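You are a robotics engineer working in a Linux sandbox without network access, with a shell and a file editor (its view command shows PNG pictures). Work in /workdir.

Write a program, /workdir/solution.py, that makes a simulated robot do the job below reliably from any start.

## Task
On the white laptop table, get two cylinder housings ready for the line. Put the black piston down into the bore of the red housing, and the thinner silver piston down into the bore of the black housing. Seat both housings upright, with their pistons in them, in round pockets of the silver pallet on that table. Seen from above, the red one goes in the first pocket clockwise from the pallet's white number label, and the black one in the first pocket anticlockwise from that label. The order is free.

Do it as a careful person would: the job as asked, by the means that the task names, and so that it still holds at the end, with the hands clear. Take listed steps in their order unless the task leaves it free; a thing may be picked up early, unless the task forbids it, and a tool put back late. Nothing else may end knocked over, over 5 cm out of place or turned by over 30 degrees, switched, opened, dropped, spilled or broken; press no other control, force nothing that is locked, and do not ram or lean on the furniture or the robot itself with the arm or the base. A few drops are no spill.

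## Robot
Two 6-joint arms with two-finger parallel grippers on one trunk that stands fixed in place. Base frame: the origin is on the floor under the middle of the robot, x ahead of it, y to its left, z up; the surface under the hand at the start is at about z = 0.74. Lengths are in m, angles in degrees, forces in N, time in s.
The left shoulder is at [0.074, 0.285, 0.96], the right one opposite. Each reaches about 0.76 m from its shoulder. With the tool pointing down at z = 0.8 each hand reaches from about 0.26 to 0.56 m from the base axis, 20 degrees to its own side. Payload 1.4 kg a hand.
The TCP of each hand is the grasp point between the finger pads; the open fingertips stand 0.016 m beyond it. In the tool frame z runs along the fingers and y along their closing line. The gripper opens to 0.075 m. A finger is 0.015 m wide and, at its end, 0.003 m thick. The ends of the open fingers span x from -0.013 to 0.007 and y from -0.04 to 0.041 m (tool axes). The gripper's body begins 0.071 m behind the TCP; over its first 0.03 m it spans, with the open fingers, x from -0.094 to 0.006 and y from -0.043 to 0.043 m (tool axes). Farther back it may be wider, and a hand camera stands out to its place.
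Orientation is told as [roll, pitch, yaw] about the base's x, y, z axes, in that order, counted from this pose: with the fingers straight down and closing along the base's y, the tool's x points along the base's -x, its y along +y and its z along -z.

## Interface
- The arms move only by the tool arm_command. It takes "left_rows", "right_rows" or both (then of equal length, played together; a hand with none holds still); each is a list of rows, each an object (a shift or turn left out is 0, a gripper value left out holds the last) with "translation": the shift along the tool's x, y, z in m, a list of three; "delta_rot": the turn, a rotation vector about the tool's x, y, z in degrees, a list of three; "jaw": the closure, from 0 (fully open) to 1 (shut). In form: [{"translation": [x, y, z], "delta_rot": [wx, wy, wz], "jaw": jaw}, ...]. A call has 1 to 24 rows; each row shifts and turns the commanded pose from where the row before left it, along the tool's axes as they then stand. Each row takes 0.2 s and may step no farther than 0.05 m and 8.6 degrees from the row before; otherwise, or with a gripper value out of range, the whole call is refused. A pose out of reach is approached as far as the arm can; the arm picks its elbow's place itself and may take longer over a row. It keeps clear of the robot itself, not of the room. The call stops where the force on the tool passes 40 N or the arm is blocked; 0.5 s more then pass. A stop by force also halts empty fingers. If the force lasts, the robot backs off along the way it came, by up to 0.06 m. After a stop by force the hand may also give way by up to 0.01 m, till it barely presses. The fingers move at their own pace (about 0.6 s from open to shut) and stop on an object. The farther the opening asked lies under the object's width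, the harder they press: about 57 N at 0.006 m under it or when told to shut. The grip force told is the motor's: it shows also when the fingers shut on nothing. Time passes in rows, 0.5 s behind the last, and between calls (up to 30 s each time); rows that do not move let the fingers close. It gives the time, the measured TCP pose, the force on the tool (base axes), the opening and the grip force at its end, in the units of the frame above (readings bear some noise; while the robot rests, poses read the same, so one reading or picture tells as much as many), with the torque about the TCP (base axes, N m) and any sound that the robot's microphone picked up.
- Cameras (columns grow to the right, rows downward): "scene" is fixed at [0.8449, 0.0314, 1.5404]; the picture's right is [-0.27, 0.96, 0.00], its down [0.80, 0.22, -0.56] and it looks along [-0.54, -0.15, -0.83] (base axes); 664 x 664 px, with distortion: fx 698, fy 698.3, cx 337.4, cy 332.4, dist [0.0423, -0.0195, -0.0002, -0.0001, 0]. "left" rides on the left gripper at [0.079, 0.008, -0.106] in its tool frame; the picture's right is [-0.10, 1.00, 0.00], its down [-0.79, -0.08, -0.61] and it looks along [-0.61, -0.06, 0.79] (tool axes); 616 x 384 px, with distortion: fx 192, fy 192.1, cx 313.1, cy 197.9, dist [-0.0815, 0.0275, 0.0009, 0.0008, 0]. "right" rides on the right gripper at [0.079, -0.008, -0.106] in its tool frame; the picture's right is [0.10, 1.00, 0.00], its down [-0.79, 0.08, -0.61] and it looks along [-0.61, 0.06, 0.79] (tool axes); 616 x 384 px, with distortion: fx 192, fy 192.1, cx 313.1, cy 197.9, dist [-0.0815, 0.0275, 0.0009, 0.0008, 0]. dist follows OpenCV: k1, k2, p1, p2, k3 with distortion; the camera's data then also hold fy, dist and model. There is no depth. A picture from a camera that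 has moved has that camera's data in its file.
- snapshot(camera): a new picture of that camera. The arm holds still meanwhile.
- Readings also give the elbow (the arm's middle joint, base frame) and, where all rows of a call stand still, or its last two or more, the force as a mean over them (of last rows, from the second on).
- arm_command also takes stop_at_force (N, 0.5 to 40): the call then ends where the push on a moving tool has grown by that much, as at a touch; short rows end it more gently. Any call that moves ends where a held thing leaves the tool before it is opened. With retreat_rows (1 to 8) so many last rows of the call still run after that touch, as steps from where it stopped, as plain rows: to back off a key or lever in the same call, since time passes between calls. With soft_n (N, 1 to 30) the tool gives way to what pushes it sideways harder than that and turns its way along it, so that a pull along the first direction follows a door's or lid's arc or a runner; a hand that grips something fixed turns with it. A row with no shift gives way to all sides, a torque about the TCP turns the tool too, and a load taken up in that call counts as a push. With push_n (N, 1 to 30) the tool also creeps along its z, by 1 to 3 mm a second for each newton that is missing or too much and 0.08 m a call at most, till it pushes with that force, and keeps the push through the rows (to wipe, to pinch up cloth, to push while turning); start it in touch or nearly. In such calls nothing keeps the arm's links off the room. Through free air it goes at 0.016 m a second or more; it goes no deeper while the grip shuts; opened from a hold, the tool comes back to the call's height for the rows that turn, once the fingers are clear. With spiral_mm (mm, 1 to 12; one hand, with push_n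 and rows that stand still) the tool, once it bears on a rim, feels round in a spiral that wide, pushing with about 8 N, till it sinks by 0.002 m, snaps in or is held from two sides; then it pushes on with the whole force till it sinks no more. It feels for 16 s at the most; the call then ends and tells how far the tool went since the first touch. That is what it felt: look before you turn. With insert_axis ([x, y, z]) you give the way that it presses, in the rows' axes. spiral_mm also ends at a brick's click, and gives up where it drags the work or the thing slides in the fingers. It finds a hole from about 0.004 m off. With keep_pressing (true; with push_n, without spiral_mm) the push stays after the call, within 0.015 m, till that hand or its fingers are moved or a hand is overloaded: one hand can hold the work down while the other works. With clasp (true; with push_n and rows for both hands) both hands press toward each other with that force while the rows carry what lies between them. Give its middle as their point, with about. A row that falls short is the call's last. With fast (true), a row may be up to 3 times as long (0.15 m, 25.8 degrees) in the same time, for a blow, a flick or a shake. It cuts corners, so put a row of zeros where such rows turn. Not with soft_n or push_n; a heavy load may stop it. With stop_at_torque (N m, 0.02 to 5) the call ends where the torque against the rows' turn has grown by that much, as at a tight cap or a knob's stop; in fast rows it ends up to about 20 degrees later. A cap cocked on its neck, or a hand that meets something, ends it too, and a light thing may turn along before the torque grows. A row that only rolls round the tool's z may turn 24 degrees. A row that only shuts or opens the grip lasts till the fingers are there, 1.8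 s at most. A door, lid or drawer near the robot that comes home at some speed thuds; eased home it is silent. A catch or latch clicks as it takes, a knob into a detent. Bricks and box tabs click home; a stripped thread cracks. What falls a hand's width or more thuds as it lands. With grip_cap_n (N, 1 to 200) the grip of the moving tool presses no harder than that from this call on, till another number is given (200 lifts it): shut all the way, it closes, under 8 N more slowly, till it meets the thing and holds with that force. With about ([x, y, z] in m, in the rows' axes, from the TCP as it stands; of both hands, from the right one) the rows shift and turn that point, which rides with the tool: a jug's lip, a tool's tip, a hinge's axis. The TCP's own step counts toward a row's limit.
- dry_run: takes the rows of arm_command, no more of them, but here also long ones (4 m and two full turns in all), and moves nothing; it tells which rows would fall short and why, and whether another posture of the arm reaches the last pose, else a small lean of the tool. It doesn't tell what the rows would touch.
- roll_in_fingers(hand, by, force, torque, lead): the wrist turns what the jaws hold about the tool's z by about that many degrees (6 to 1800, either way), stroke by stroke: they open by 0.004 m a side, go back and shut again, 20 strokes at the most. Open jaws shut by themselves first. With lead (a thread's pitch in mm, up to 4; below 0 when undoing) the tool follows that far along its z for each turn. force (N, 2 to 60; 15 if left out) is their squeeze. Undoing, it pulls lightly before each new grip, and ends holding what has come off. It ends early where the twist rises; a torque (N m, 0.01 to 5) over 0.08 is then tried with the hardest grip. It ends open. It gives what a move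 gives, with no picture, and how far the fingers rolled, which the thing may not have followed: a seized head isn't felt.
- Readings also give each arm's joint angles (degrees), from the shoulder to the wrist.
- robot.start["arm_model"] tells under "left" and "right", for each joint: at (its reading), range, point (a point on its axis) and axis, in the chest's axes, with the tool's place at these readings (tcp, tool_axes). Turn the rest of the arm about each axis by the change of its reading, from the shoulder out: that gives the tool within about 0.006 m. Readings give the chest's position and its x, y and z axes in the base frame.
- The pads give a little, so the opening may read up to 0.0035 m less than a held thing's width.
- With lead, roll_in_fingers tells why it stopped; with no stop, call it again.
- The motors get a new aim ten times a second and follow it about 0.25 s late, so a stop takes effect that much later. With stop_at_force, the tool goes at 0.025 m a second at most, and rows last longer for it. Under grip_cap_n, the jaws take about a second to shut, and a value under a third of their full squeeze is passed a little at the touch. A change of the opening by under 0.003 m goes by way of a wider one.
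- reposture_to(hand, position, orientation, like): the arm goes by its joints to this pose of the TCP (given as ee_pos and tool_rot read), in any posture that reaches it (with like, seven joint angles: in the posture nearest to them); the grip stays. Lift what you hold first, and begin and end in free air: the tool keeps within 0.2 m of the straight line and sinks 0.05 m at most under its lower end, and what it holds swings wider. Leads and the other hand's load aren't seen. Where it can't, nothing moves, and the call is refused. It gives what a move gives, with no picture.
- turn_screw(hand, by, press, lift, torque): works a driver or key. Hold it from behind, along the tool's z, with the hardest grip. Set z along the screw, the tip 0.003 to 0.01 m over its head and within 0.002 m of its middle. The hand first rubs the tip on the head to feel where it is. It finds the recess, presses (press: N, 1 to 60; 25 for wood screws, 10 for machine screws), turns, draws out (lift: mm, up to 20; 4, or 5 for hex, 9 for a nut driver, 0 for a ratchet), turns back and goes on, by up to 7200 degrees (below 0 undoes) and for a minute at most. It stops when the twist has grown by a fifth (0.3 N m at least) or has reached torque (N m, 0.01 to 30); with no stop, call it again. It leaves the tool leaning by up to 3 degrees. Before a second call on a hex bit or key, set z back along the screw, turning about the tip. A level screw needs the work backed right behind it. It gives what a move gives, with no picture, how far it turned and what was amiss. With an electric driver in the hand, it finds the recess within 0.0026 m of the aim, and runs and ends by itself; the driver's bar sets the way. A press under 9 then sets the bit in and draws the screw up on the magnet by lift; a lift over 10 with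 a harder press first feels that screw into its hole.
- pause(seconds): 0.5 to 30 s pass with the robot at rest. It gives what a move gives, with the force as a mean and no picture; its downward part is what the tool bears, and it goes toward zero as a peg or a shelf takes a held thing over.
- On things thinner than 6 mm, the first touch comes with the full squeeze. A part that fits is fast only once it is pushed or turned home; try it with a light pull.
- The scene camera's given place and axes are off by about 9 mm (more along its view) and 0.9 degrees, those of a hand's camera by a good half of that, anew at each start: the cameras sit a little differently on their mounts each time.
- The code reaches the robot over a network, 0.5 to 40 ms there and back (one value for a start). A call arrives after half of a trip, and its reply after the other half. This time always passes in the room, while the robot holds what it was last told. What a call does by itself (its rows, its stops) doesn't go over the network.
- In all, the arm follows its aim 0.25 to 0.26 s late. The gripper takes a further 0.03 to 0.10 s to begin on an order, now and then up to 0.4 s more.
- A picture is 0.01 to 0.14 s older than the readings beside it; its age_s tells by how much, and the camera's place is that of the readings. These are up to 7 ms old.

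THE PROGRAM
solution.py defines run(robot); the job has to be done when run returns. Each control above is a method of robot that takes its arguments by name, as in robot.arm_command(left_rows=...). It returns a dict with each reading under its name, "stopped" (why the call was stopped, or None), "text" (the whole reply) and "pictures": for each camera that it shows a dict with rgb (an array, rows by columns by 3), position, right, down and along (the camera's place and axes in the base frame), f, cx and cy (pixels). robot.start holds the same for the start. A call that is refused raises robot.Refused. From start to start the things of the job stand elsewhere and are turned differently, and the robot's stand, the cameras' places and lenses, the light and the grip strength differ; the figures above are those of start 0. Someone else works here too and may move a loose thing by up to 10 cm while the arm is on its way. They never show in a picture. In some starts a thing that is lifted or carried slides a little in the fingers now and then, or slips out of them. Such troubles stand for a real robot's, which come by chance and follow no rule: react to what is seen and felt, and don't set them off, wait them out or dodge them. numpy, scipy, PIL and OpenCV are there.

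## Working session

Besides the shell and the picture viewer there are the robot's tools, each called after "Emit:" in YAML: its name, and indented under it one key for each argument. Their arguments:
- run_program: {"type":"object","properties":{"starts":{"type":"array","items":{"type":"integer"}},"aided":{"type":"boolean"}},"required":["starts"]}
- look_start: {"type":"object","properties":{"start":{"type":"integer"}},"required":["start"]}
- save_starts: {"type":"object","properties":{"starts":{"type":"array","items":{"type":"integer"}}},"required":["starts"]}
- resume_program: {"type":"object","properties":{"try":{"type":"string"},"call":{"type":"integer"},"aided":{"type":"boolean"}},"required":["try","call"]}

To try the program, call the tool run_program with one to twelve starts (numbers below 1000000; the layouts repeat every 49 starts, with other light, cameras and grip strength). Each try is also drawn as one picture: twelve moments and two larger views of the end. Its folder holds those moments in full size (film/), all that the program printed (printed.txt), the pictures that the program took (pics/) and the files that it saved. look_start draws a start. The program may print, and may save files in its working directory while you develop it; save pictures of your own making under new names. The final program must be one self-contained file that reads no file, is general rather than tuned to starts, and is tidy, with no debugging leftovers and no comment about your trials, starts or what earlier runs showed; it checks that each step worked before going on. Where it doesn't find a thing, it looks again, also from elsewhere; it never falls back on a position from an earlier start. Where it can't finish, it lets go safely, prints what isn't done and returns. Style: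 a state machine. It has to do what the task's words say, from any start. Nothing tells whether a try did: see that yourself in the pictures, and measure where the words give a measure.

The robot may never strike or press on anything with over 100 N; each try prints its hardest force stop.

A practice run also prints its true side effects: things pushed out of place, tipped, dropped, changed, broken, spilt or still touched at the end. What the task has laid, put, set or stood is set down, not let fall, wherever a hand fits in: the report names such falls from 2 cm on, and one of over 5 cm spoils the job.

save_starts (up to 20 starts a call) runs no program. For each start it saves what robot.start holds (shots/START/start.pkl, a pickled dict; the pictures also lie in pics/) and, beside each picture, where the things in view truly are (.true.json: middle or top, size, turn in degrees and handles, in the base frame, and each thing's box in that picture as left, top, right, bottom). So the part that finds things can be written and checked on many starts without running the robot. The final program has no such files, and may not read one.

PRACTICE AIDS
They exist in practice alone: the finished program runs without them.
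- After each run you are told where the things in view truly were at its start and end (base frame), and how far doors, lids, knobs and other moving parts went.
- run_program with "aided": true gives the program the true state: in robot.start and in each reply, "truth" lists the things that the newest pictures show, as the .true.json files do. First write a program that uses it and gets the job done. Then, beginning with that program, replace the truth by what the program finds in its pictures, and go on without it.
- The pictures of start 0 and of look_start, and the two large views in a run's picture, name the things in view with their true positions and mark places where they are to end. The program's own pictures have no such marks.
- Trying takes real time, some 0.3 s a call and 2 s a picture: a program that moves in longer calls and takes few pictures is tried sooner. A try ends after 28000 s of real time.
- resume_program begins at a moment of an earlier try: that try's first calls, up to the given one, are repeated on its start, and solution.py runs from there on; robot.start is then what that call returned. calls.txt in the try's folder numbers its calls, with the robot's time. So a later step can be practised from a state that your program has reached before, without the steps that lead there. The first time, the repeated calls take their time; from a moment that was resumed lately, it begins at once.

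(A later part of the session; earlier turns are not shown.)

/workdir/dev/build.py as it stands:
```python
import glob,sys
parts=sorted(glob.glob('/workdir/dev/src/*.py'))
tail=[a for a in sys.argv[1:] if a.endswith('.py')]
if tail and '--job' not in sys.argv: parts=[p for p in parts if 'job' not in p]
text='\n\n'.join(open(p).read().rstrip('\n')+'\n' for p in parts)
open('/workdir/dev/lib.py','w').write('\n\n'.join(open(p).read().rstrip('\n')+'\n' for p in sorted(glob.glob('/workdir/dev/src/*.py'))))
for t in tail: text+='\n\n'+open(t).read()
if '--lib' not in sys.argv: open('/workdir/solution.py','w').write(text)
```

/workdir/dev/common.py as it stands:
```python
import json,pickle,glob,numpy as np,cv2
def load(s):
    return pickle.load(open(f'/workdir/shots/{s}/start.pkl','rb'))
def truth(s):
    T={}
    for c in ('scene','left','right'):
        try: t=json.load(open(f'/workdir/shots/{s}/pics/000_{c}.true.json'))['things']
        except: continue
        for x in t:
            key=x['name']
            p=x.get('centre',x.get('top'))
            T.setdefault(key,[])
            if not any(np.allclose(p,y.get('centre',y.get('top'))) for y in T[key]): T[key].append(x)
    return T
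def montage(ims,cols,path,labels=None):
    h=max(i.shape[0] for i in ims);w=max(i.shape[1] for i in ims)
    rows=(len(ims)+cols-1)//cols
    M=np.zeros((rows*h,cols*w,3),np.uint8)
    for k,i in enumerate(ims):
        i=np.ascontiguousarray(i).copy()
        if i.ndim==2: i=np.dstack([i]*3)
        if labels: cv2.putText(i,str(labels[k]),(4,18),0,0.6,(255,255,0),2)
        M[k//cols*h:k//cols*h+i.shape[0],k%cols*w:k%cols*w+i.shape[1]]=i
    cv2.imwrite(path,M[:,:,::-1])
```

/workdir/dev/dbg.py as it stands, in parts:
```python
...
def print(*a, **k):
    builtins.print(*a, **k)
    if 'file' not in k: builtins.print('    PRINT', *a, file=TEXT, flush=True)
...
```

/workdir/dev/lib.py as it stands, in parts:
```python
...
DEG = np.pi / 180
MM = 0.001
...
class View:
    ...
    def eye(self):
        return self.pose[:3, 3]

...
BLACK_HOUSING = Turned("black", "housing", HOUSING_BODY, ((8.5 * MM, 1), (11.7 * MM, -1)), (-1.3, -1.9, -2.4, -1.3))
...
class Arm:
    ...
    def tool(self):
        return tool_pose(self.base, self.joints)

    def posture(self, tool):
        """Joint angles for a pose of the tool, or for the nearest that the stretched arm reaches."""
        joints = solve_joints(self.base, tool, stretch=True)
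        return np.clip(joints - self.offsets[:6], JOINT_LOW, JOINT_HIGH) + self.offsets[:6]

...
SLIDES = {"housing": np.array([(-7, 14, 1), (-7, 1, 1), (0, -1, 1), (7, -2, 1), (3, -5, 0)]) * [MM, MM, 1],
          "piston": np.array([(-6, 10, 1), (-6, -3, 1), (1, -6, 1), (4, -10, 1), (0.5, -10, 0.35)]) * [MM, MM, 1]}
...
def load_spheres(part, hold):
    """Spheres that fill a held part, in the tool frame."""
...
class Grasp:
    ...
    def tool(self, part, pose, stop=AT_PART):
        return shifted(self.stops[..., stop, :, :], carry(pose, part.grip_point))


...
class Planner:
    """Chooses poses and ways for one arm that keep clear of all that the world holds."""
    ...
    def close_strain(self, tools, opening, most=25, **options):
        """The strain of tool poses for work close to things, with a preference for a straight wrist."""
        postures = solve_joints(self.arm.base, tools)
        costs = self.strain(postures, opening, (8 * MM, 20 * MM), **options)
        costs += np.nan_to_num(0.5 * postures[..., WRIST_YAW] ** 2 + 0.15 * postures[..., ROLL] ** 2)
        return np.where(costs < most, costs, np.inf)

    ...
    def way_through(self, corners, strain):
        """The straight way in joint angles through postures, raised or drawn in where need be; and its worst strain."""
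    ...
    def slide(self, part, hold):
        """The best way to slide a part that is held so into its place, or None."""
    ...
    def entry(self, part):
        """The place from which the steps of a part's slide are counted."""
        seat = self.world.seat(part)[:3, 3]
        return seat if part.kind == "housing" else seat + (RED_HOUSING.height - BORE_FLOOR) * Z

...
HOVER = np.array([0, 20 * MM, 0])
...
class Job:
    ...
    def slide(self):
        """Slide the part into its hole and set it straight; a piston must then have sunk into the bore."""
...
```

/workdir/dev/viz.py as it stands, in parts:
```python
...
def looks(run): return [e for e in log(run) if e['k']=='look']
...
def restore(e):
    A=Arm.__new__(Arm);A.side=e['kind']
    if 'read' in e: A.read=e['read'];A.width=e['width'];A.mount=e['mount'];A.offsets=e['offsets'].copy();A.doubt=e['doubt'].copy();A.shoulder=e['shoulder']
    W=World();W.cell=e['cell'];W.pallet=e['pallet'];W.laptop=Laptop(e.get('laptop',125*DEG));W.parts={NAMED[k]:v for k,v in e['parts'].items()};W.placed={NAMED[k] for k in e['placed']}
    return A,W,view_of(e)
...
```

```bash
cd /workdir/dev; cat src/10_kinematics.py src/55_world.py src/40_arm.py
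```

```text
# ---------------------------------------------------------------- kinematics
# Joints are counted as on the right arm: swing, shoulder, elbow, wrist pitch, wrist yaw, roll.

SHOULDER_OUT, SHOULDER_Z = 0.02, 0.96
UPPER_ARM = 0.264
FOREARM = np.array([0.245, 0.0, 0.06])
WRIST_LINK = 0.074
TCP_FROM_WRIST = np.array([0.044, 0.0, 0.1663])
TOOL_AT_HOME = turn(90 * DEG * Y)
TOOL_DOWN = np.diag([-1.0, 1.0, -1.0])
JOINT_LOW = np.array([-140, -85, 28, -86, -80, -116]) * DEG
JOINT_HIGH = np.array([140, 115, 170, 86, 80, 116]) * DEG
# The last stretch before each limit, and the cost of using it up. A straight elbow is weak along the arm.
JOINT_ZONE = np.array([15, 15, 32, 18, 15, 15]) * DEG
JOINT_COST = np.array([3, 3, 6, 3, 3, 2])


def turns(axis, angles):
    """Rotation matrices about a coordinate axis, for any array of angles."""
    skew = np.cross(np.eye(3), axis)
    angles = np.asarray(angles)[..., None, None]
    return np.eye(3) + np.sin(angles) * skew + (1 - np.cos(angles)) * (skew @ skew)


def link_frames(base, joints):
    """(origin, axes) of the six joints and of the tool; joints may be an array of postures."""
    swing, shoulder, elbow, pitch, yaw, roll = np.moveaxis(joints, -1, 0)
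    steps = [(np.zeros(3), Z, swing), (SHOULDER_OUT * X, Y, shoulder), (UPPER_ARM * Z, Y, elbow - 90 * DEG),
             (FOREARM, Y, pitch), (WRIST_LINK * X, -Z, yaw), (np.zeros(3), X, roll)]
    origin, axes, links = base, np.eye(3), []
    for offset, axis, angle in steps:
        origin = origin + axes @ offset
        axes = axes @ turns(axis, angle)
        links.append((origin, axes))
    axes = axes @ TOOL_AT_HOME
    return links + [(origin + axes @ TCP_FROM_WRIST, axes)]


def tool_pose(base, joints):
    return frame(*link_frames(base, joints)[-1])


def jacobian(base, joints, point):
    """Shift and turn of a point that rides with the tool, per unit turn of each joint."""
    links = link_frames(base, joints)
    axes = [rotation @ axis for (_, rotation), axis in zip(links, (Z, Y, Y, Y, -Z, X))]
    return np.array([np.r_[np.cross(axis, point - origin), axis] for (origin, _), axis in zip(links, axes)]).T


def solve_joints(base, poses, stretch=False):
    """Elbow-up joint angles for a tool pose or an array of them; where the arm is too short, nan or stretched out."""
    rotation = poses[..., :3, :3]
    wrist = poses[..., :3, 3] - rotation @ TCP_FROM_WRIST - base
    swing = np.arctan2(wrist[..., 1], wrist[..., 0])
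    rest = turns(Z, -swing) @ rotation @ TOOL_AT_HOME.T
    slope = np.arctan2(-rest[..., 2, 0], rest[..., 0, 0])
    yaw = -np.arcsin(np.clip(rest[..., 1, 0], -1, 1))
    roll = np.arctan2(-rest[..., 1, 2], rest[..., 1, 1])
    out = length(wrist[..., :2]) - SHOULDER_OUT - WRIST_LINK * np.cos(slope)
    up = wrist[..., 2] + WRIST_LINK * np.sin(slope)
    forearm = length(FOREARM)
    cosine = (out ** 2 + up ** 2 - UPPER_ARM ** 2 - forearm ** 2) / (2 * UPPER_ARM * forearm)
    bend = np.arccos(np.clip(cosine, -1, 1) if stretch else np.where(np.abs(cosine) <= 1, cosine, np.nan))
    shoulder = np.arctan2(out, up) - np.arctan2(forearm * np.sin(bend), UPPER_ARM + forearm * np.cos(bend))
    elbow = bend + np.arctan2(FOREARM[2], FOREARM[0])
    return np.stack([swing, shoulder, elbow, slope - shoulder - elbow + 90 * DEG, yaw, roll], -1)


def joint_strain(joints):
    """Cost of a posture for coming near the joints' limits; infinite where it is out of reach."""
    room = np.nan_to_num(np.minimum(joints - JOINT_LOW, JOINT_HIGH - joints), nan=-1.0)
    return np.where(room.min(-1) > 0, (1 - room / JOINT_ZONE).clip(0) ** 2 @ JOINT_COST, np.inf)


def tool_axes(azimuth, lean, roll):
    """Tool pointing down, rolled about its fingers, then leant so that they point toward `azimuth`."""
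    return turns(Z, azimuth) @ turns(Y, -np.asarray(lean)) @ TOOL_DOWN @ turns(Z, roll)
# ---------------------------------------------------------------- what stands where

@dataclass
class Solid:
    """A box, or a cylinder about its z axis: the pose of its middle and its half sizes."""
    pose: np.ndarray
    half: np.ndarray
    is_round: bool = False

    def distance(self, points):
        local = np.abs((points - self.pose[:3, 3]) @ self.pose[:3, :3])
        beyond = [local[..., axis] - self.half[axis] for axis in range(3)]
        if self.is_round:
            beyond[:2] = [np.hypot(local[..., 0], local[..., 1]) - self.half[0]]
        return np.sqrt(sum(gap.clip(0) ** 2 for gap in beyond)) + np.maximum.reduce(beyond).clip(None, 0)

    def blocks(self, starts, ends):
        """Whether the straight ways between these points pass through it; a cylinder counts as a box."""
        start, step = (starts - self.pose[:3, 3]) @ self.pose[:3, :3], (ends - starts) @ self.pose[:3, :3] + 1e-12
        near, far = np.sort([(-self.half - start) / step, (self.half - start) / step], 0)
        return np.maximum(near.max(-1), 0) < np.minimum(far.min(-1), 1)


def box(pose, low, high):
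    """A box by two opposite corners, in mm in a frame."""
    low, high = np.array(low) * MM, np.array(high) * MM
    return Solid(pose @ frame((low + high) / 2), (high - low) / 2)


TABLE = box(frame(TABLE_Z * Z), (-900, -1200, -200), (1500, 1200, 0))
HOUSING_TOP_Z = Pallet.top_z - Pallet.pocket_depth + RED_HOUSING.height
FLOORS = (TABLE_Z, Pallet.top_z, HOUSING_TOP_Z, TABLE_Z + Cell.laptop_height)


class World:
    """The poses of the cell, the pallet and the parts, as far as they are known."""
    pocket_sides = {RED_HOUSING: -1, BLACK_HOUSING: 1}      # clockwise and anticlockwise from the label
    housing_for = {BLACK_PISTON: RED_HOUSING, SILVER_PISTON: BLACK_HOUSING}

    def __init__(self):
        self.cell = self.pallet = None
        self.laptop = Laptop()
        self.parts = {}
        self.handled, self.placed = set(), set()
        self.ends_told = set()                      # housings of which it has been seen which end is open
        self.failed_grips = defaultdict(list)       # of each part, the tool's axes
        self.false_finds = defaultdict(list)        # of each part, places where it proved not to be

    def seat(self, part):
        """The pose in which a part is to end."""
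        if part.kind == "housing":
            return self.pallet @ frame([*Pallet.pocket * [1, self.pocket_sides[part]], -Pallet.pocket_depth])
        housing = self.housing_for[part]
        return (self.parts[housing] if housing in self.placed else self.seat(housing)) @ frame(BORE_FLOOR * Z)

    def over_pallet(self, place):
        return self.pallet is not None and np.all(np.abs(carry(inverse(self.pallet), place)[:2]) < Pallet.half_size)

    def on_pallet(self):
        return {part: pose for part, pose in self.parts.items() if self.over_pallet(part.middle(pose))}

    def move_pallet(self, pose):
        """Take a new pose of the pallet; what stands on it goes with it."""
        pose = levelled(pose, Pallet.top_z)
        for part, before in self.on_pallet().items():
            self.parts[part] = pose @ inverse(self.pallet) @ before
        self.pallet = pose

    def floor_at(self, place):
        """Height of what a part would stand on at a place; None off the table."""
        if self.over_pallet(place):
            seated = self.placed.intersection(self.pocket_sides)
            taken = any(length((self.seat(housing)[:3, 3] - place)[:2]) < housing.radius for housing in seated)
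            return HOUSING_TOP_Z if taken else Pallet.top_z
        spot = tuple(map(float, carry(inverse(self.cell), place)[:2]))
        for area, height in ((Cell.laptop, Cell.laptop_height), (Cell.table, 0)):
            if cv2.pointPolygonTest(np.float32(area), spot, False) > 0:
                return TABLE_Z + height
        return None

    def furniture(self):
        """The laptop's base, plug and lead, the next station, and the robot's own beam, trunk and shoulders."""
        solids = [box(self.cell, (-370, -12, 0), (0, 250, 24)),
                  box(self.cell, (0, 152, 0), (36, 168, 30)),
                  box(self.cell, (445, -500, -200), (1200, 290, 85)),
                  box(frame(), (-60, -425, 825), (190, 425, 895)),
                  box(frame(), (-60, -60, 825), (60, 60, 1400)),
                  *(Solid(frame([0.06, y, 0.985]), np.array([0.07, 0.07, 0.095]), True) for y in (-0.3, 0.3))]
        for start, end in zip(Cell.lead, Cell.lead[1:]):
            stretch = self.cell @ frame([*start, 0], turn(bearing(end - start) * Z))
            solids.append(box(stretch, (0, -4, 0), (length(end - start) / MM, 4, 15 if start[0] < 0.1 else 10)))
        return solids

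    def screen_at(self, along):
        """The place half way up the laptop's screen that is so far from its near side."""
        return carry(self.cell @ self.laptop.lid, [-along, 0.11, 0])

    def lid_zone(self):
        """The space round and under the laptop's lid, which the hand enters only on the way to a grasp."""
        overhangs = self.laptop.angle > 100 * DEG
        return box(self.cell @ self.laptop.lid, (-370, -4, -14), (12, 262, 200 if overhangs else 14))

    def station_zone(self):
        """The space over the next station: its fittings stand in the arm's way there, but hide little."""
        return box(self.cell, (520, -500, 0), (1200, 290, 250))

    def obstacles(self, without=()):
        """All that stands on or over the table: the furniture, the laptop's lid, the pallet and the parts."""
        solids = self.furniture()
        if Screen not in without:
            solids.append(box(self.cell @ self.laptop.lid, (-370, -4, -4), (0, 250, 7)))
        if self.pallet is not None:
            solids.append(box(self.pallet, (*-Pallet.half_size / MM, -41), (*Pallet.half_size / MM, 0)))
        for part, pose in self.parts.items():
            if part not in without:
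                half = np.array([part.radius, part.radius, 0.5 * part.height])
                solids.append(Solid(pose @ frame(half[2] * Z), half, True))
        return solids


def ball(place, size):
    return place + size * np.r_[np.eye(3), -np.eye(3)]


def screened(solids, eyes, place, size=10 * MM):
    """For each eye, the share of a ball round a place that those solids hide which are not at the place itself."""
    others = [solid for solid in solids if solid.distance(place) > 3 * MM]
    return np.any([solid.blocks(ball(place, size), eyes[..., None, :]) for solid in others], 0).mean(-1)
# ---------------------------------------------------------------- one arm

FULL_OPEN = 0.075
GRIP_FORCE = 30
ROW_SHIFT, ROW_TURN, ROWS_A_CALL = 0.04, 8 * DEG, 24
STICTION = np.array([0.22, 0.7, 0.6, 0.4, 0.3, 0.25]) * DEG     # how far a joint trails its aim
OFFSET_DRIFT, DRIFT_SPAN = 1 * DEG, 50 * DEG                    # how much the offsets change, over how far a move
MOST_DROOP, MOST_SHORTFALL = 1.5 * DEG, 25 * MM                 # of a joint and of the tool, with nothing in the way
SWING, SHOULDER, WRIST_YAW, ROLL = 0, 1, 4, 5


class Interrupted(Exception):
    """A move ended early: the arm met something, fell short or lost what it held."""


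class Arm:
    """Moves one arm and keeps an estimate of how its true pose differs from the readings.

    `offsets` holds what is to be added to the six joint readings and to the x and y of the shoulder, `doubt` their
    covariance. They change with the posture, so away from the last picture they fall back to their usual values.
    """

    def __init__(self, robot, side):
        self.robot, self.side = robot, side
        self.shoulder = np.array([*robot.start["arm_model"][side]["point"][0][:2], SHOULDER_Z])
        self.take(robot.start)
        self.aim, self.droop = self.read.copy(), np.zeros(6)
        self.mount = inverse(tool_pose(self.shoulder, self.read)) @ camera_pose(robot.start["pictures"][side])
        self.offsets = np.zeros(8)
        self.doubt = np.diag([3 * DEG] * 6 + [0.015] * 2) ** 2
        self.usual_offsets, self.usual_doubt = self.offsets, self.doubt
        self.calibrated = False
        self.last_seen_at = self.read
        self.stopped_at = []

    def take(self, reply):
        roll, pitch, yaw = np.radians(reply[self.side + "_tool_rot"])
        rotation = turn(yaw * Z) @ turn(pitch * Y) @ turn(roll * X) @ TOOL_DOWN
        self.read = solve_joints(self.shoulder, frame(reply[self.side + "_ee_pos"], rotation), stretch=True)
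        self.width, self.told_joints = reply[self.side + "_width"], list(reply[self.side + "_joint angles"])

    @property
    def base(self):
        return self.shoulder + [*self.offsets[6:], 0]

    @property
    def joints(self):
        return self.read + self.offsets[:6]

    @property
    def tool(self):
        return tool_pose(self.base, self.joints)

    def posture(self, tool):
        """Joint angles for a pose of the tool, or for the nearest that the stretched arm reaches."""
        joints = solve_joints(self.base, tool, stretch=True)
        return np.clip(joints - self.offsets[:6], JOINT_LOW, JOINT_HIGH) + self.offsets[:6]

    def call(self, control, **arguments):
        try:
            reply = control(**arguments)
        except self.robot.Refused as refusal:
            raise Interrupted(str(refusal)) from refusal
        self.take(reply)
        if reply["stopped"] or "out of reach" in reply["text"]:
            self.aim = self.read
            self.stopped_at.append(self.joints)
            raise Interrupted(reply["stopped"] or "out of reach")

    def play(self, rows, **options):
        self.call(self.robot.arm_command, **{self.side + "_rows": rows}, **options)

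    def anchor(self):
        """Command the tool's present pose outright. Rows count from the commanded pose, which a stop leaves unknown."""
        aim = np.clip(self.read + self.droop, JOINT_LOW, JOINT_HIGH)
        pose = tool_pose(self.shoulder, aim)
        angles = Rotation.from_matrix(pose[:3, :3] @ TOOL_DOWN.T).as_euler("xyz", degrees=True)
        self.call(self.robot.reposture_to, hand=self.side, position=pose[:3, 3].tolist(), orientation=angles.tolist(),
                  like=self.told_joints)
        self.aim = aim

    def command(self, aims):
        """Play joint aims, one a row."""
        for first in range(0, len(aims), ROWS_A_CALL):
            batch = aims[first:first + ROWS_A_CALL]
            poses = [tool_pose(self.shoulder, aim) for aim in [self.aim, *batch]]
            steps = [inverse(before) @ after for before, after in zip(poses, poses[1:])]
            self.play([{"translation": step[:3, 3].tolist(), "delta_rot": (turn_of(step[:3, :3]) / DEG).tolist()}
                       for step in steps])
            self.aim = batch[-1]

    def rows_to(self, start, end, pace):
        """Joint aims on the straight line between two postures, in steps that a row may take."""
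        for count in itertools.count(1):
            aims = np.linspace(start, end, count + 1)
            origins, axes = link_frames(self.shoulder, aims)[-1]
            cosines = (np.sum(axes[1:] * axes[:-1], (1, 2)) - 1) / 2
            if length(np.diff(origins, axis=0)).max() <= pace * ROW_SHIFT and cosines.min() >= np.cos(pace * ROW_TURN):
                return list(aims[1:])

    def travel(self, postures, pace, frozen=(), in_air=True):
        """Go through true postures, aiming past each by what the joints' friction holds back.

        In free air, what is missing at the end tells how far the joints droop there.
        """
        aims, start = [self.aim], self.joints
        for before, posture in zip([start, *postures], postures):
            aim = posture - self.offsets[:6] + self.droop + STICTION * np.tanh((posture - before) / (0.15 * DEG))
            aim[list(frozen)] = (self.read + self.droop)[list(frozen)]
            aims += self.rows_to(aims[-1], aim, pace)
        self.command(aims[1:])
        if in_air:
            if length((tool_pose(self.base, postures[-1]) - self.tool)[:3, 3]) > MOST_SHORTFALL:
                self.stopped_at.append(self.joints)
                raise Interrupted("something holds the arm back")
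            moved = np.abs(postures[-1] - start) > 0.5 * DEG
            self.droop = (self.droop + 0.6 * moved * (postures[-1] - self.joints)).clip(-MOST_DROOP, MOST_DROOP)

    def move(self, tool, pace=0.3, in_air=True):
        """Take the tool to a pose nearby on a straight line."""
        start = self.tool
        shares = np.linspace(0, 1, int(length((tool - start)[:3, 3]) / 0.015) + 2)[1:]
        self.travel([self.posture(between(start, tool, share)) for share in shares], pace, in_air=in_air)

    def home_in(self, tool, tolerance):
        """Move to a pose nearby, and once or twice again if the tool comes to rest off it."""
        for _ in range(3):
            if length(tool[:3, 3] - self.tool[:3, 3]) > tolerance:
                self.move(tool, 0.25)

    def rise(self, height):
        self.move(shifted(self.tool, height * Z), in_air=False)

    def nudge(self, point, goal, direction):
        """Bring a point of the tool frame level with a goal along one direction, by shaking a single joint."""
        at_rest = self.read + self.droop
        for _ in range(4):
            place = carry(self.tool, point)
            error = (goal - place) @ direction
            if abs(error) < 0.4 * MM:
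                break
            joint = WRIST_YAW if abs(error) < 4 * MM else SWING
            step = error / (jacobian(self.base, self.joints, place)[:3, joint] @ direction)
            at_rest[joint] = self.read[joint] + self.droop[joint] + step
            swings = np.sign(step) * STICTION[joint] * np.array([3, -2.6, 2.3, -1.9, 1.6, -1.2, 0])
            self.command(list(at_rest + np.outer(swings, np.eye(6)[joint])))

    def set_opening(self, opening):
        """Ease the joints' strain, so that nothing jerks, then move the fingers and wait for them."""
        self.command(self.rows_to(self.aim, self.read + self.droop, 0.5))
        row = {"jaw": float(np.clip(1 - opening / FULL_OPEN, 0, 1))}
        for _ in range(5):
            before = self.width
            self.play([row], grip_cap_n=GRIP_FORCE)
            if abs(self.width - opening) < 1.5 * MM or abs(self.width - before) < 0.4 * MM:
                break

    def keep_calibration(self):
        self.usual_offsets, self.usual_doubt = self.offsets, self.doubt + np.diag([OFFSET_DRIFT] * 6 + [0, 0]) ** 2
        self.calibrated = True

    def look(self):
        picture = self.robot.snapshot(camera=self.side)["pictures"][self.side]
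        moved = length((self.read - self.last_seen_at) * [1, 1, 1, 1, 1, 0.5]) + 2 * DEG
        if self.calibrated:
            kept = np.exp(-0.5 * (moved / DRIFT_SPAN) ** 2)
            self.offsets = kept * self.offsets + (1 - kept) * self.usual_offsets
            self.doubt = kept ** 2 * self.doubt + (1 - kept ** 2) * self.usual_doubt
        else:
            self.doubt = self.doubt + np.diag([OFFSET_DRIFT * moved / DRIFT_SPAN] * 6 + [0, 0]) ** 2
        self.last_seen_at = self.read
        view = View(picture, self.tool @ self.mount)
        Fingers(self.width).hide(view, self.tool)
        return view

    def would_show(self, points, opening):
        """Whether points of the tool frame would be in the hand's picture, with the fingers at this opening."""
        view = View(self.robot.start["pictures"][self.side], self.mount)
        Fingers(opening).hide(view, frame())
        return view.shows(view.project(points), 12)

    def correct(self, view, fit, truth, known, noise):
        """Improve the offsets by a fit whose true pose is known in some components of its twist.

        The view is moved with the arm, and the fit's pose is returned as it then stands.
        """
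        seen = inverse(view.pose) @ fit.pose
        slopes = np.c_[jacobian(self.base, self.joints, fit.pose[:3, 3]), np.eye(6, 2)][known]
        spread = slopes @ self.doubt @ slopes.T + (fit.covariance + np.diag(noise) ** 2)[np.ix_(known, known)]
        gain = self.doubt @ slopes.T @ np.linalg.inv(spread)
        self.offsets = self.offsets + gain @ twist_between(fit.pose, truth)[known]
        self.doubt = self.doubt - gain @ slopes @ self.doubt
        view.pose = self.tool @ self.mount
        return view.pose @ seen

    def find_mount(self, view):
        """Place the camera on the hand from where it sees the open fingers; whether they were clear."""
        fingers, bare = Fingers(self.width), copy.copy(view)
        bare.pose, bare.hidden = self.mount, 0 * view.hidden
        shifts = grid(span(0.016, MM), span(0.016, MM), span(0.012, 3 * MM)) @ self.mount[:3, :3].T
        guess, _ = best_shift(bare, fingers, frame(), shifts)
        fit = fit_outline(bare, fingers, guess, [0.01] * 3 + [0.3 * DEG] * 3, reach=3)
        if fit.support < 0.55:
            return False
        self.mount = inverse(fit.pose) @ self.mount
        view.pose, view.hidden = self.tool @ self.mount, bare.hidden
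        fingers.hide(view, self.tool)
        return True
```

```bash
cd /workdir/dev; grep -n "black housing" ../runs/040_start303/log.txt | grep -v "   fit\|   search" | head -60 | cut -c1-200; grep -n "grasp cost" ../runs/040_start303/log.txt
```

```text
7:    discover black housing True [344.  -69.3 740. ] 0
78:  67.2 c46 approach black housing r w56.0 q[59. 39. 86. 39.  1.  2.] cpu12
94:  79.0 c54 grip black housing r w56.0 q[32. 44. 97. 40. -4. 64.] cpu12
96:  81.8 c57 lift black housing r w39.0 q[32. 44. 96. 41. -4. 64.] cpu12
99:  84.1 c60 carry black housing r w39.0 q[32. 37. 92. 51. -4. 64.] cpu13
101:  84.1 c60 recover black housing r w39.0 q[32. 37. 92. 51. -4. 64.] cpu13
104:  86.9 c63 carry black housing r w39.0 q[32. 36. 89. 56. -4. 64.] cpu13
105:  86.9 c63 put_aside black housing r w39.0 q[32. 36. 89. 56. -4. 64.] cpu13
106:  96.4 c69 choose black housing r w56.1 q[-0. 53. 69. 63.  0.  1.] cpu13
107:  96.4 c69 approach black housing r w56.1 q[-0. 53. 69. 63.  0.  1.] cpu16
125: 104.8 c77 grip black housing r w56.1 q[-0. 50. 83. 45.  0.  1.] cpu16
127: 107.8 c80 lift black housing r w39.3 q[-0. 50. 83. 45.  0.  1.] cpu16
130: 109.8 c83 carry black housing r w39.3 q[-0. 45. 79. 55.  0.  1.] cpu16
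132: 109.8 c83 recover black housing r w39.3 q[-0. 45. 79. 55.  0.  1.] cpu16
135: 112.7 c86 carry black housing r w39.3 q[-0. 44. 76. 59.  0.  1.] cpu16
137: 112.7 c86 recover black housing r w39.3 q[-0. 44. 76. 59.  0.  1.] cpu16
140: 115.4 c89 carry black housing r w39.3 q[-0. 42. 74. 63.  0.  1.] cpu16
141: 115.4 c89 put_aside black housing r w39.3 q[-0. 42. 74. 63.  0.  1.] cpu17
142: 123.0 c95 choose black housing r w56.1 q[-0. 49. 77. 55.  0.  1.] cpu17
143: 123.0 c95 approach black housing r w56.1 q[-0. 49. 77. 55.  0.  1.] cpu20
161: 133.8 c103 grip black housing r w56.1 q[  8.  59.  71.  61.  10. -39.] cpu20
163: 136.8 c106 lift black housing r w39.2 q[  8.  59.  71.  61.  10. -39.] cpu20
166: 139.1 c109 carry black housing r w39.2 q[  8.  53.  68.  69.  10. -39.] cpu20
168: 139.1 c109 recover black housing r w39.2 q[  8.  53.  68.  69.  10. -39.] cpu20
171: 141.4 c112 carry black housing r w39.2 q[  8.  53.  68.  69.  10. -39.] cpu20
173: 141.4 c112 recover black housing r w39.2 q[  8.  53.  68.  69.  10. -39.] cpu20
176: 143.8 c115 carry black housing r w39.2 q[  8.  53.  67.  69.  10. -39.] cpu20
178: 143.8 c115 recover black housing r w39.2 q[  8.  53.  67.  69.  10. -39.] cpu21
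181: 146.1 c118 carry black housing r w39.2 q[  8.  53.  67.  69.  10. -39.] cpu21
183: 146.1 c118 recover black housing r w39.2 q[  8.  53.  67.  69.  10. -39.] cpu21
186: 148.5 c121 carry black housing r w39.2 q[  8.  53.  67.  69.  10. -39.] cpu21
188: 148.5 c121 recover black housing r w39.2 q[  8.  53.  67.  69.  10. -39.] cpu21
191: 150.8 c124 carry black housing r w39.2 q[  8.  53.  67.  69.  10. -39.] cpu21
192: 150.8 c124 put_aside black housing r w39.2 q[  8.  53.  67.  69.  10. -39.] cpu21
193: 158.2 c130 choose black housing r w56.0 q[ 10.  53.  74.  62.  12. -48.] cpu21
194: 158.2 c130 examine black housing r w56.0 q[ 10.  53.  74.  62.  12. -48.] cpu24
204: 165.1 c132 choose black housing r w56.0 q[ 1. 39. 89. 41.  1.  2.] cpu24
205: 165.1 c132 approach black housing r w56.0 q[ 1. 39. 89. 41.  1.  2.] cpu27
223: 174.9 c141 grip black housing r w56.0 q[-0. 50. 83. 45.  0.  1.] cpu28
225: 178.0 c144 lift black housing r w38.9 q[-0. 50. 82. 46.  0.  2.] cpu28
228: 180.2 c147 carry black housing r w38.9 q[-0. 45. 78. 56.  0.  1.] cpu28
230: 180.2 c147 give_up black housing r w38.9 q[-0. 45. 78. 56.  0.  1.] cpu28
231: 180.2 c147 put_aside black housing r w38.9 q[-0. 45. 78. 56.  0.  1.] cpu28
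232: 189.7 c153 choose black housing r w56.0 q[36. 51. 72. 57.  0.  1.] cpu28
286:    PRINT Not done: the black housing is not in its place.
28:    grasp cost 1.1 lean 20 skew 0 far [ 0.  0. 60.] at [ 574.7 -304.7  740. ] tilt 0
79:    grasp cost 2.4 lean -5 skew 0 far [ 0.  0. 60.] at [344.  -69.3 740. ] tilt 0
108:    grasp cost 3.8 lean -0 skew 0 far [ 0.  0. 60.] at [ 446.2 -315.5  740. ] tilt 0
144:    grasp cost 5.8 lean -15 skew 0 far [ 0.  0. 60.] at [ 446.2 -315.5  740. ] tilt 0
206:    grasp cost 12.3 lean -0 skew 0 far [ 0.  0. 60.] at [ 447.7 -317.3  740. ] tilt 0
234:    grasp cost 0.0 lean 35 skew 0 far [ 0.  0. 60.] at [ 599.7 -219.9  740. ] tilt 0
```

View /workdir/runs/040_start303/film.png

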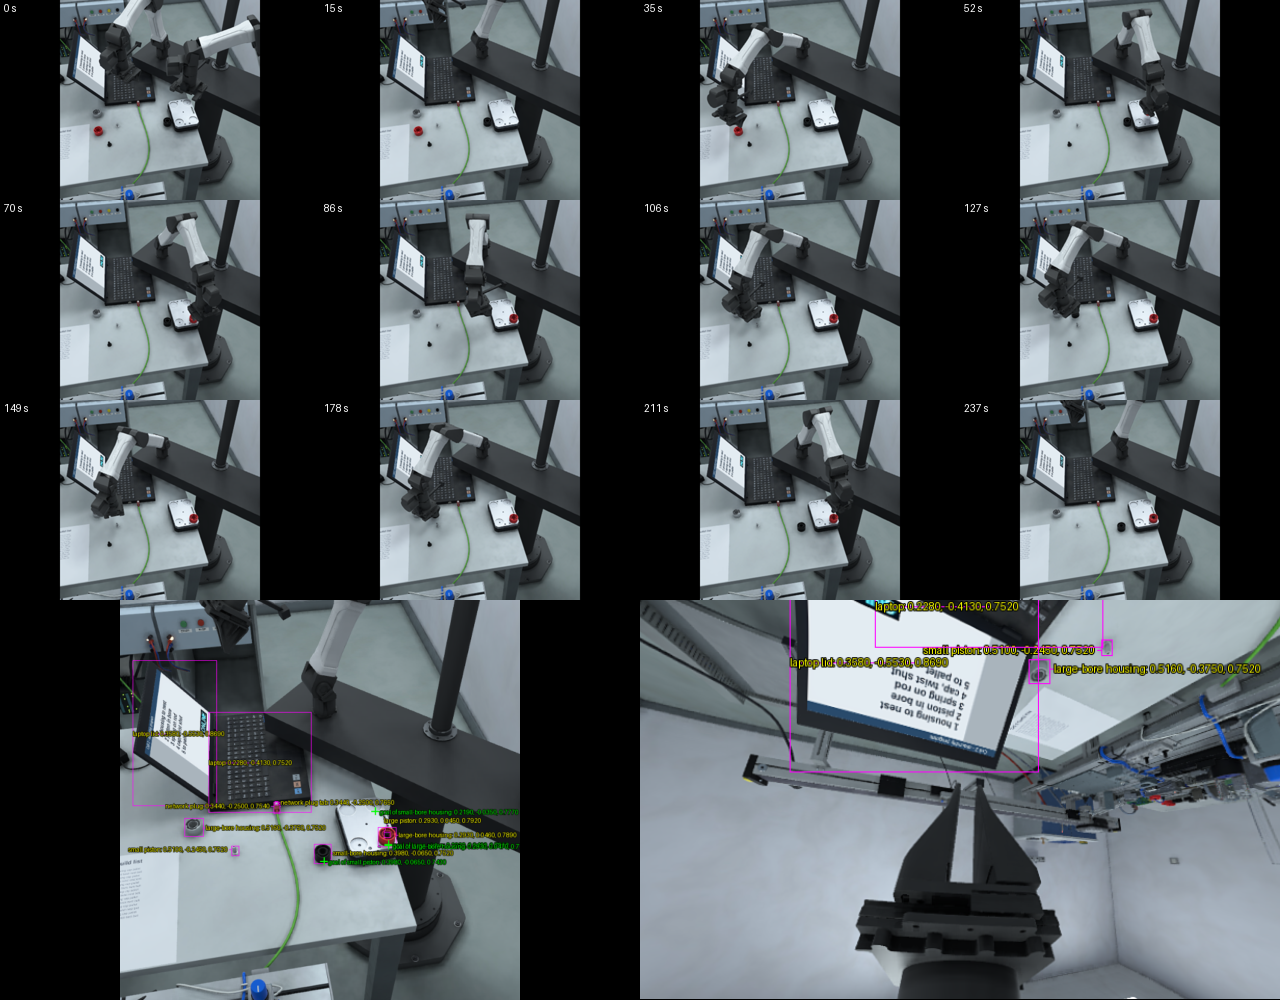

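```bash
cd /workdir/dev; python build.py --lib; sed -n 96,106p ../runs/040_start303/log.txt | cut -c1-200; cat > /tmp/a.py <<'E'
from viz import *
L=looks('040_start303')
e=[e for e in L if e['state']=='lift' and e['part']=='black housing'][0]
A,W,v=restore(e);A.stopped_at=[]
P=Planner(A,W);p=BLACK_HOUSING;h=e['hold']
s=P.slide(p,h);print(s.cost,s.spin/DEG,s.plane/DEG,s.tilt/DEG, P.entry(p), A.offsets*np.r_[[57.3]*6,1e3,1e3])
load=load_spheres(p,h)
for up in (0,10,20,30,40,60,80,100,130,160):
    T=s.tool(h,P.entry(p),SLIDES['housing'][0]+[0,up*MM,0]);q=A.posture(T)
    print(up,(q-A.offsets[:6])/DEG,P.strain(q[None],A.width,(.02,.03),load=load),P.close_strain(T[None],.056,without=[p]),P.close_strain(T[None],.056,most=np.inf,without=[p],load=load))
T=s.tool(h,P.entry(p),SLIDES['housing'][0]+HOVER);goal=A.posture(T)
strain=functools.partial(P.strain,opening=A.width,margins=(.02,.03),load=load)
for lift in np.outer([0,20,40,60],np.eye(6)[1])*DEG:
    st=A.joints;c=[st,st-lift,goal-lift,goal] if lift.any() else [st,goal]
    po,w=P.way_through(c,strain);print(w, None if po is None else strain(np.array(po)))
E
PYTHONPATH=.:$PYTHONPATH python /tmp/a.py
```

```text
  81.8 c57 lift black housing r w39.0 q[32. 44. 96. 41. -4. 64.] cpu12
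    look 14 right
    hold [-2.   0.1 25.9] lean -6.2 change [-0.3  0.1 -0.3] -1.4   
  84.1 c60 carry black housing r w39.0 q[32. 37. 92. 51. -4. 64.] cpu13
    PRINT carry: no clear way
  84.1 c60 recover black housing r w39.0 q[32. 37. 92. 51. -4. 64.] cpu13
    anchored None
    anchored None
  86.9 c63 carry black housing r w39.0 q[32. 36. 89. 56. -4. 64.] cpu13
  86.9 c63 put_aside black housing r w39.0 q[32. 36. 89. 56. -4. 64.] cpu13
  96.4 c69 choose black housing r w56.1 q[-0. 53. 69. 63.  0.  1.] cpu13
2.1494904272720734 -0.31420746673979666 51.09118634980303 8.0 [ 0.2  -0.05  0.78] [ -0.62  -0.53   0.96   1.07  -0.29  -1.41  -9.65 -10.92]
0 [ 51.71  32.56 104.17  52.79  -3.48  52.71] [2.39] [0.21] [0.21]
10 [ 51.71  31.39 103.4   54.73  -3.48  52.71] [163.8] [0.66] [391.77]
20 [ 51.71  30.29 102.54  56.69  -3.48  52.71] [440.41] [1.13] [1085.06]
30 [ 51.71  29.26 101.59  58.67  -3.48  52.71] [440.41] [1.13] [1085.06]
40 [ 51.71  28.29 100.56  60.67  -3.48  52.71] [517.58] [1.13] [1278.75]
60 [51.71 26.55 98.23 64.73 -3.48 52.71] [517.58] [1.13] [1278.75]
80 [51.71 25.11 95.55 68.86 -3.48 52.71] [517.59] [1.14] [1278.76]
100 [51.71 23.95 92.5  73.06 -3.48 52.71] [234.38] [0.61] [568.23]
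130 [51.71 22.81 87.2  79.51 -3.48 52.71] [1.23] [1.35] [1.35]
160 [51.71 22.41 80.93 86.   -3.48 52.71] [inf] [inf] [inf]
440.40713716135656 [  0.01   0.     0.     0.     0.     0.     1.01 440.41 440.41]
440.40713716135656 [  0.     0.     0.     0.     0.     0.     0.     0.     0.     0.     0.     0.     0.     0.     0.     0.96   3.82   9.87 211.95 440.41 440.41]
440.40713716135656 [  0.     0.     0.     0.     0.     0.     0.     0.     0.     0.     0.     0.     0.     0.     0.     0.     0.     0.     0.     0.     0.01   0.     0.     0.     0.     0.96   3.82   9.87
 211.95 440.41 440.41]
440.40713716135656 [  0.     0.     0.     0.     0.     0.     0.     0.     0.     0.     0.     0.     0.     0.     0.     0.     0.     0.     0.     0.     0.     0.     0.     0.     0.     0.     0.     0.
   0.     0.     0.     0.01   0.     0.     0.     0.     0.96   3.82   9.87 211.95 440.41 440.41]
```

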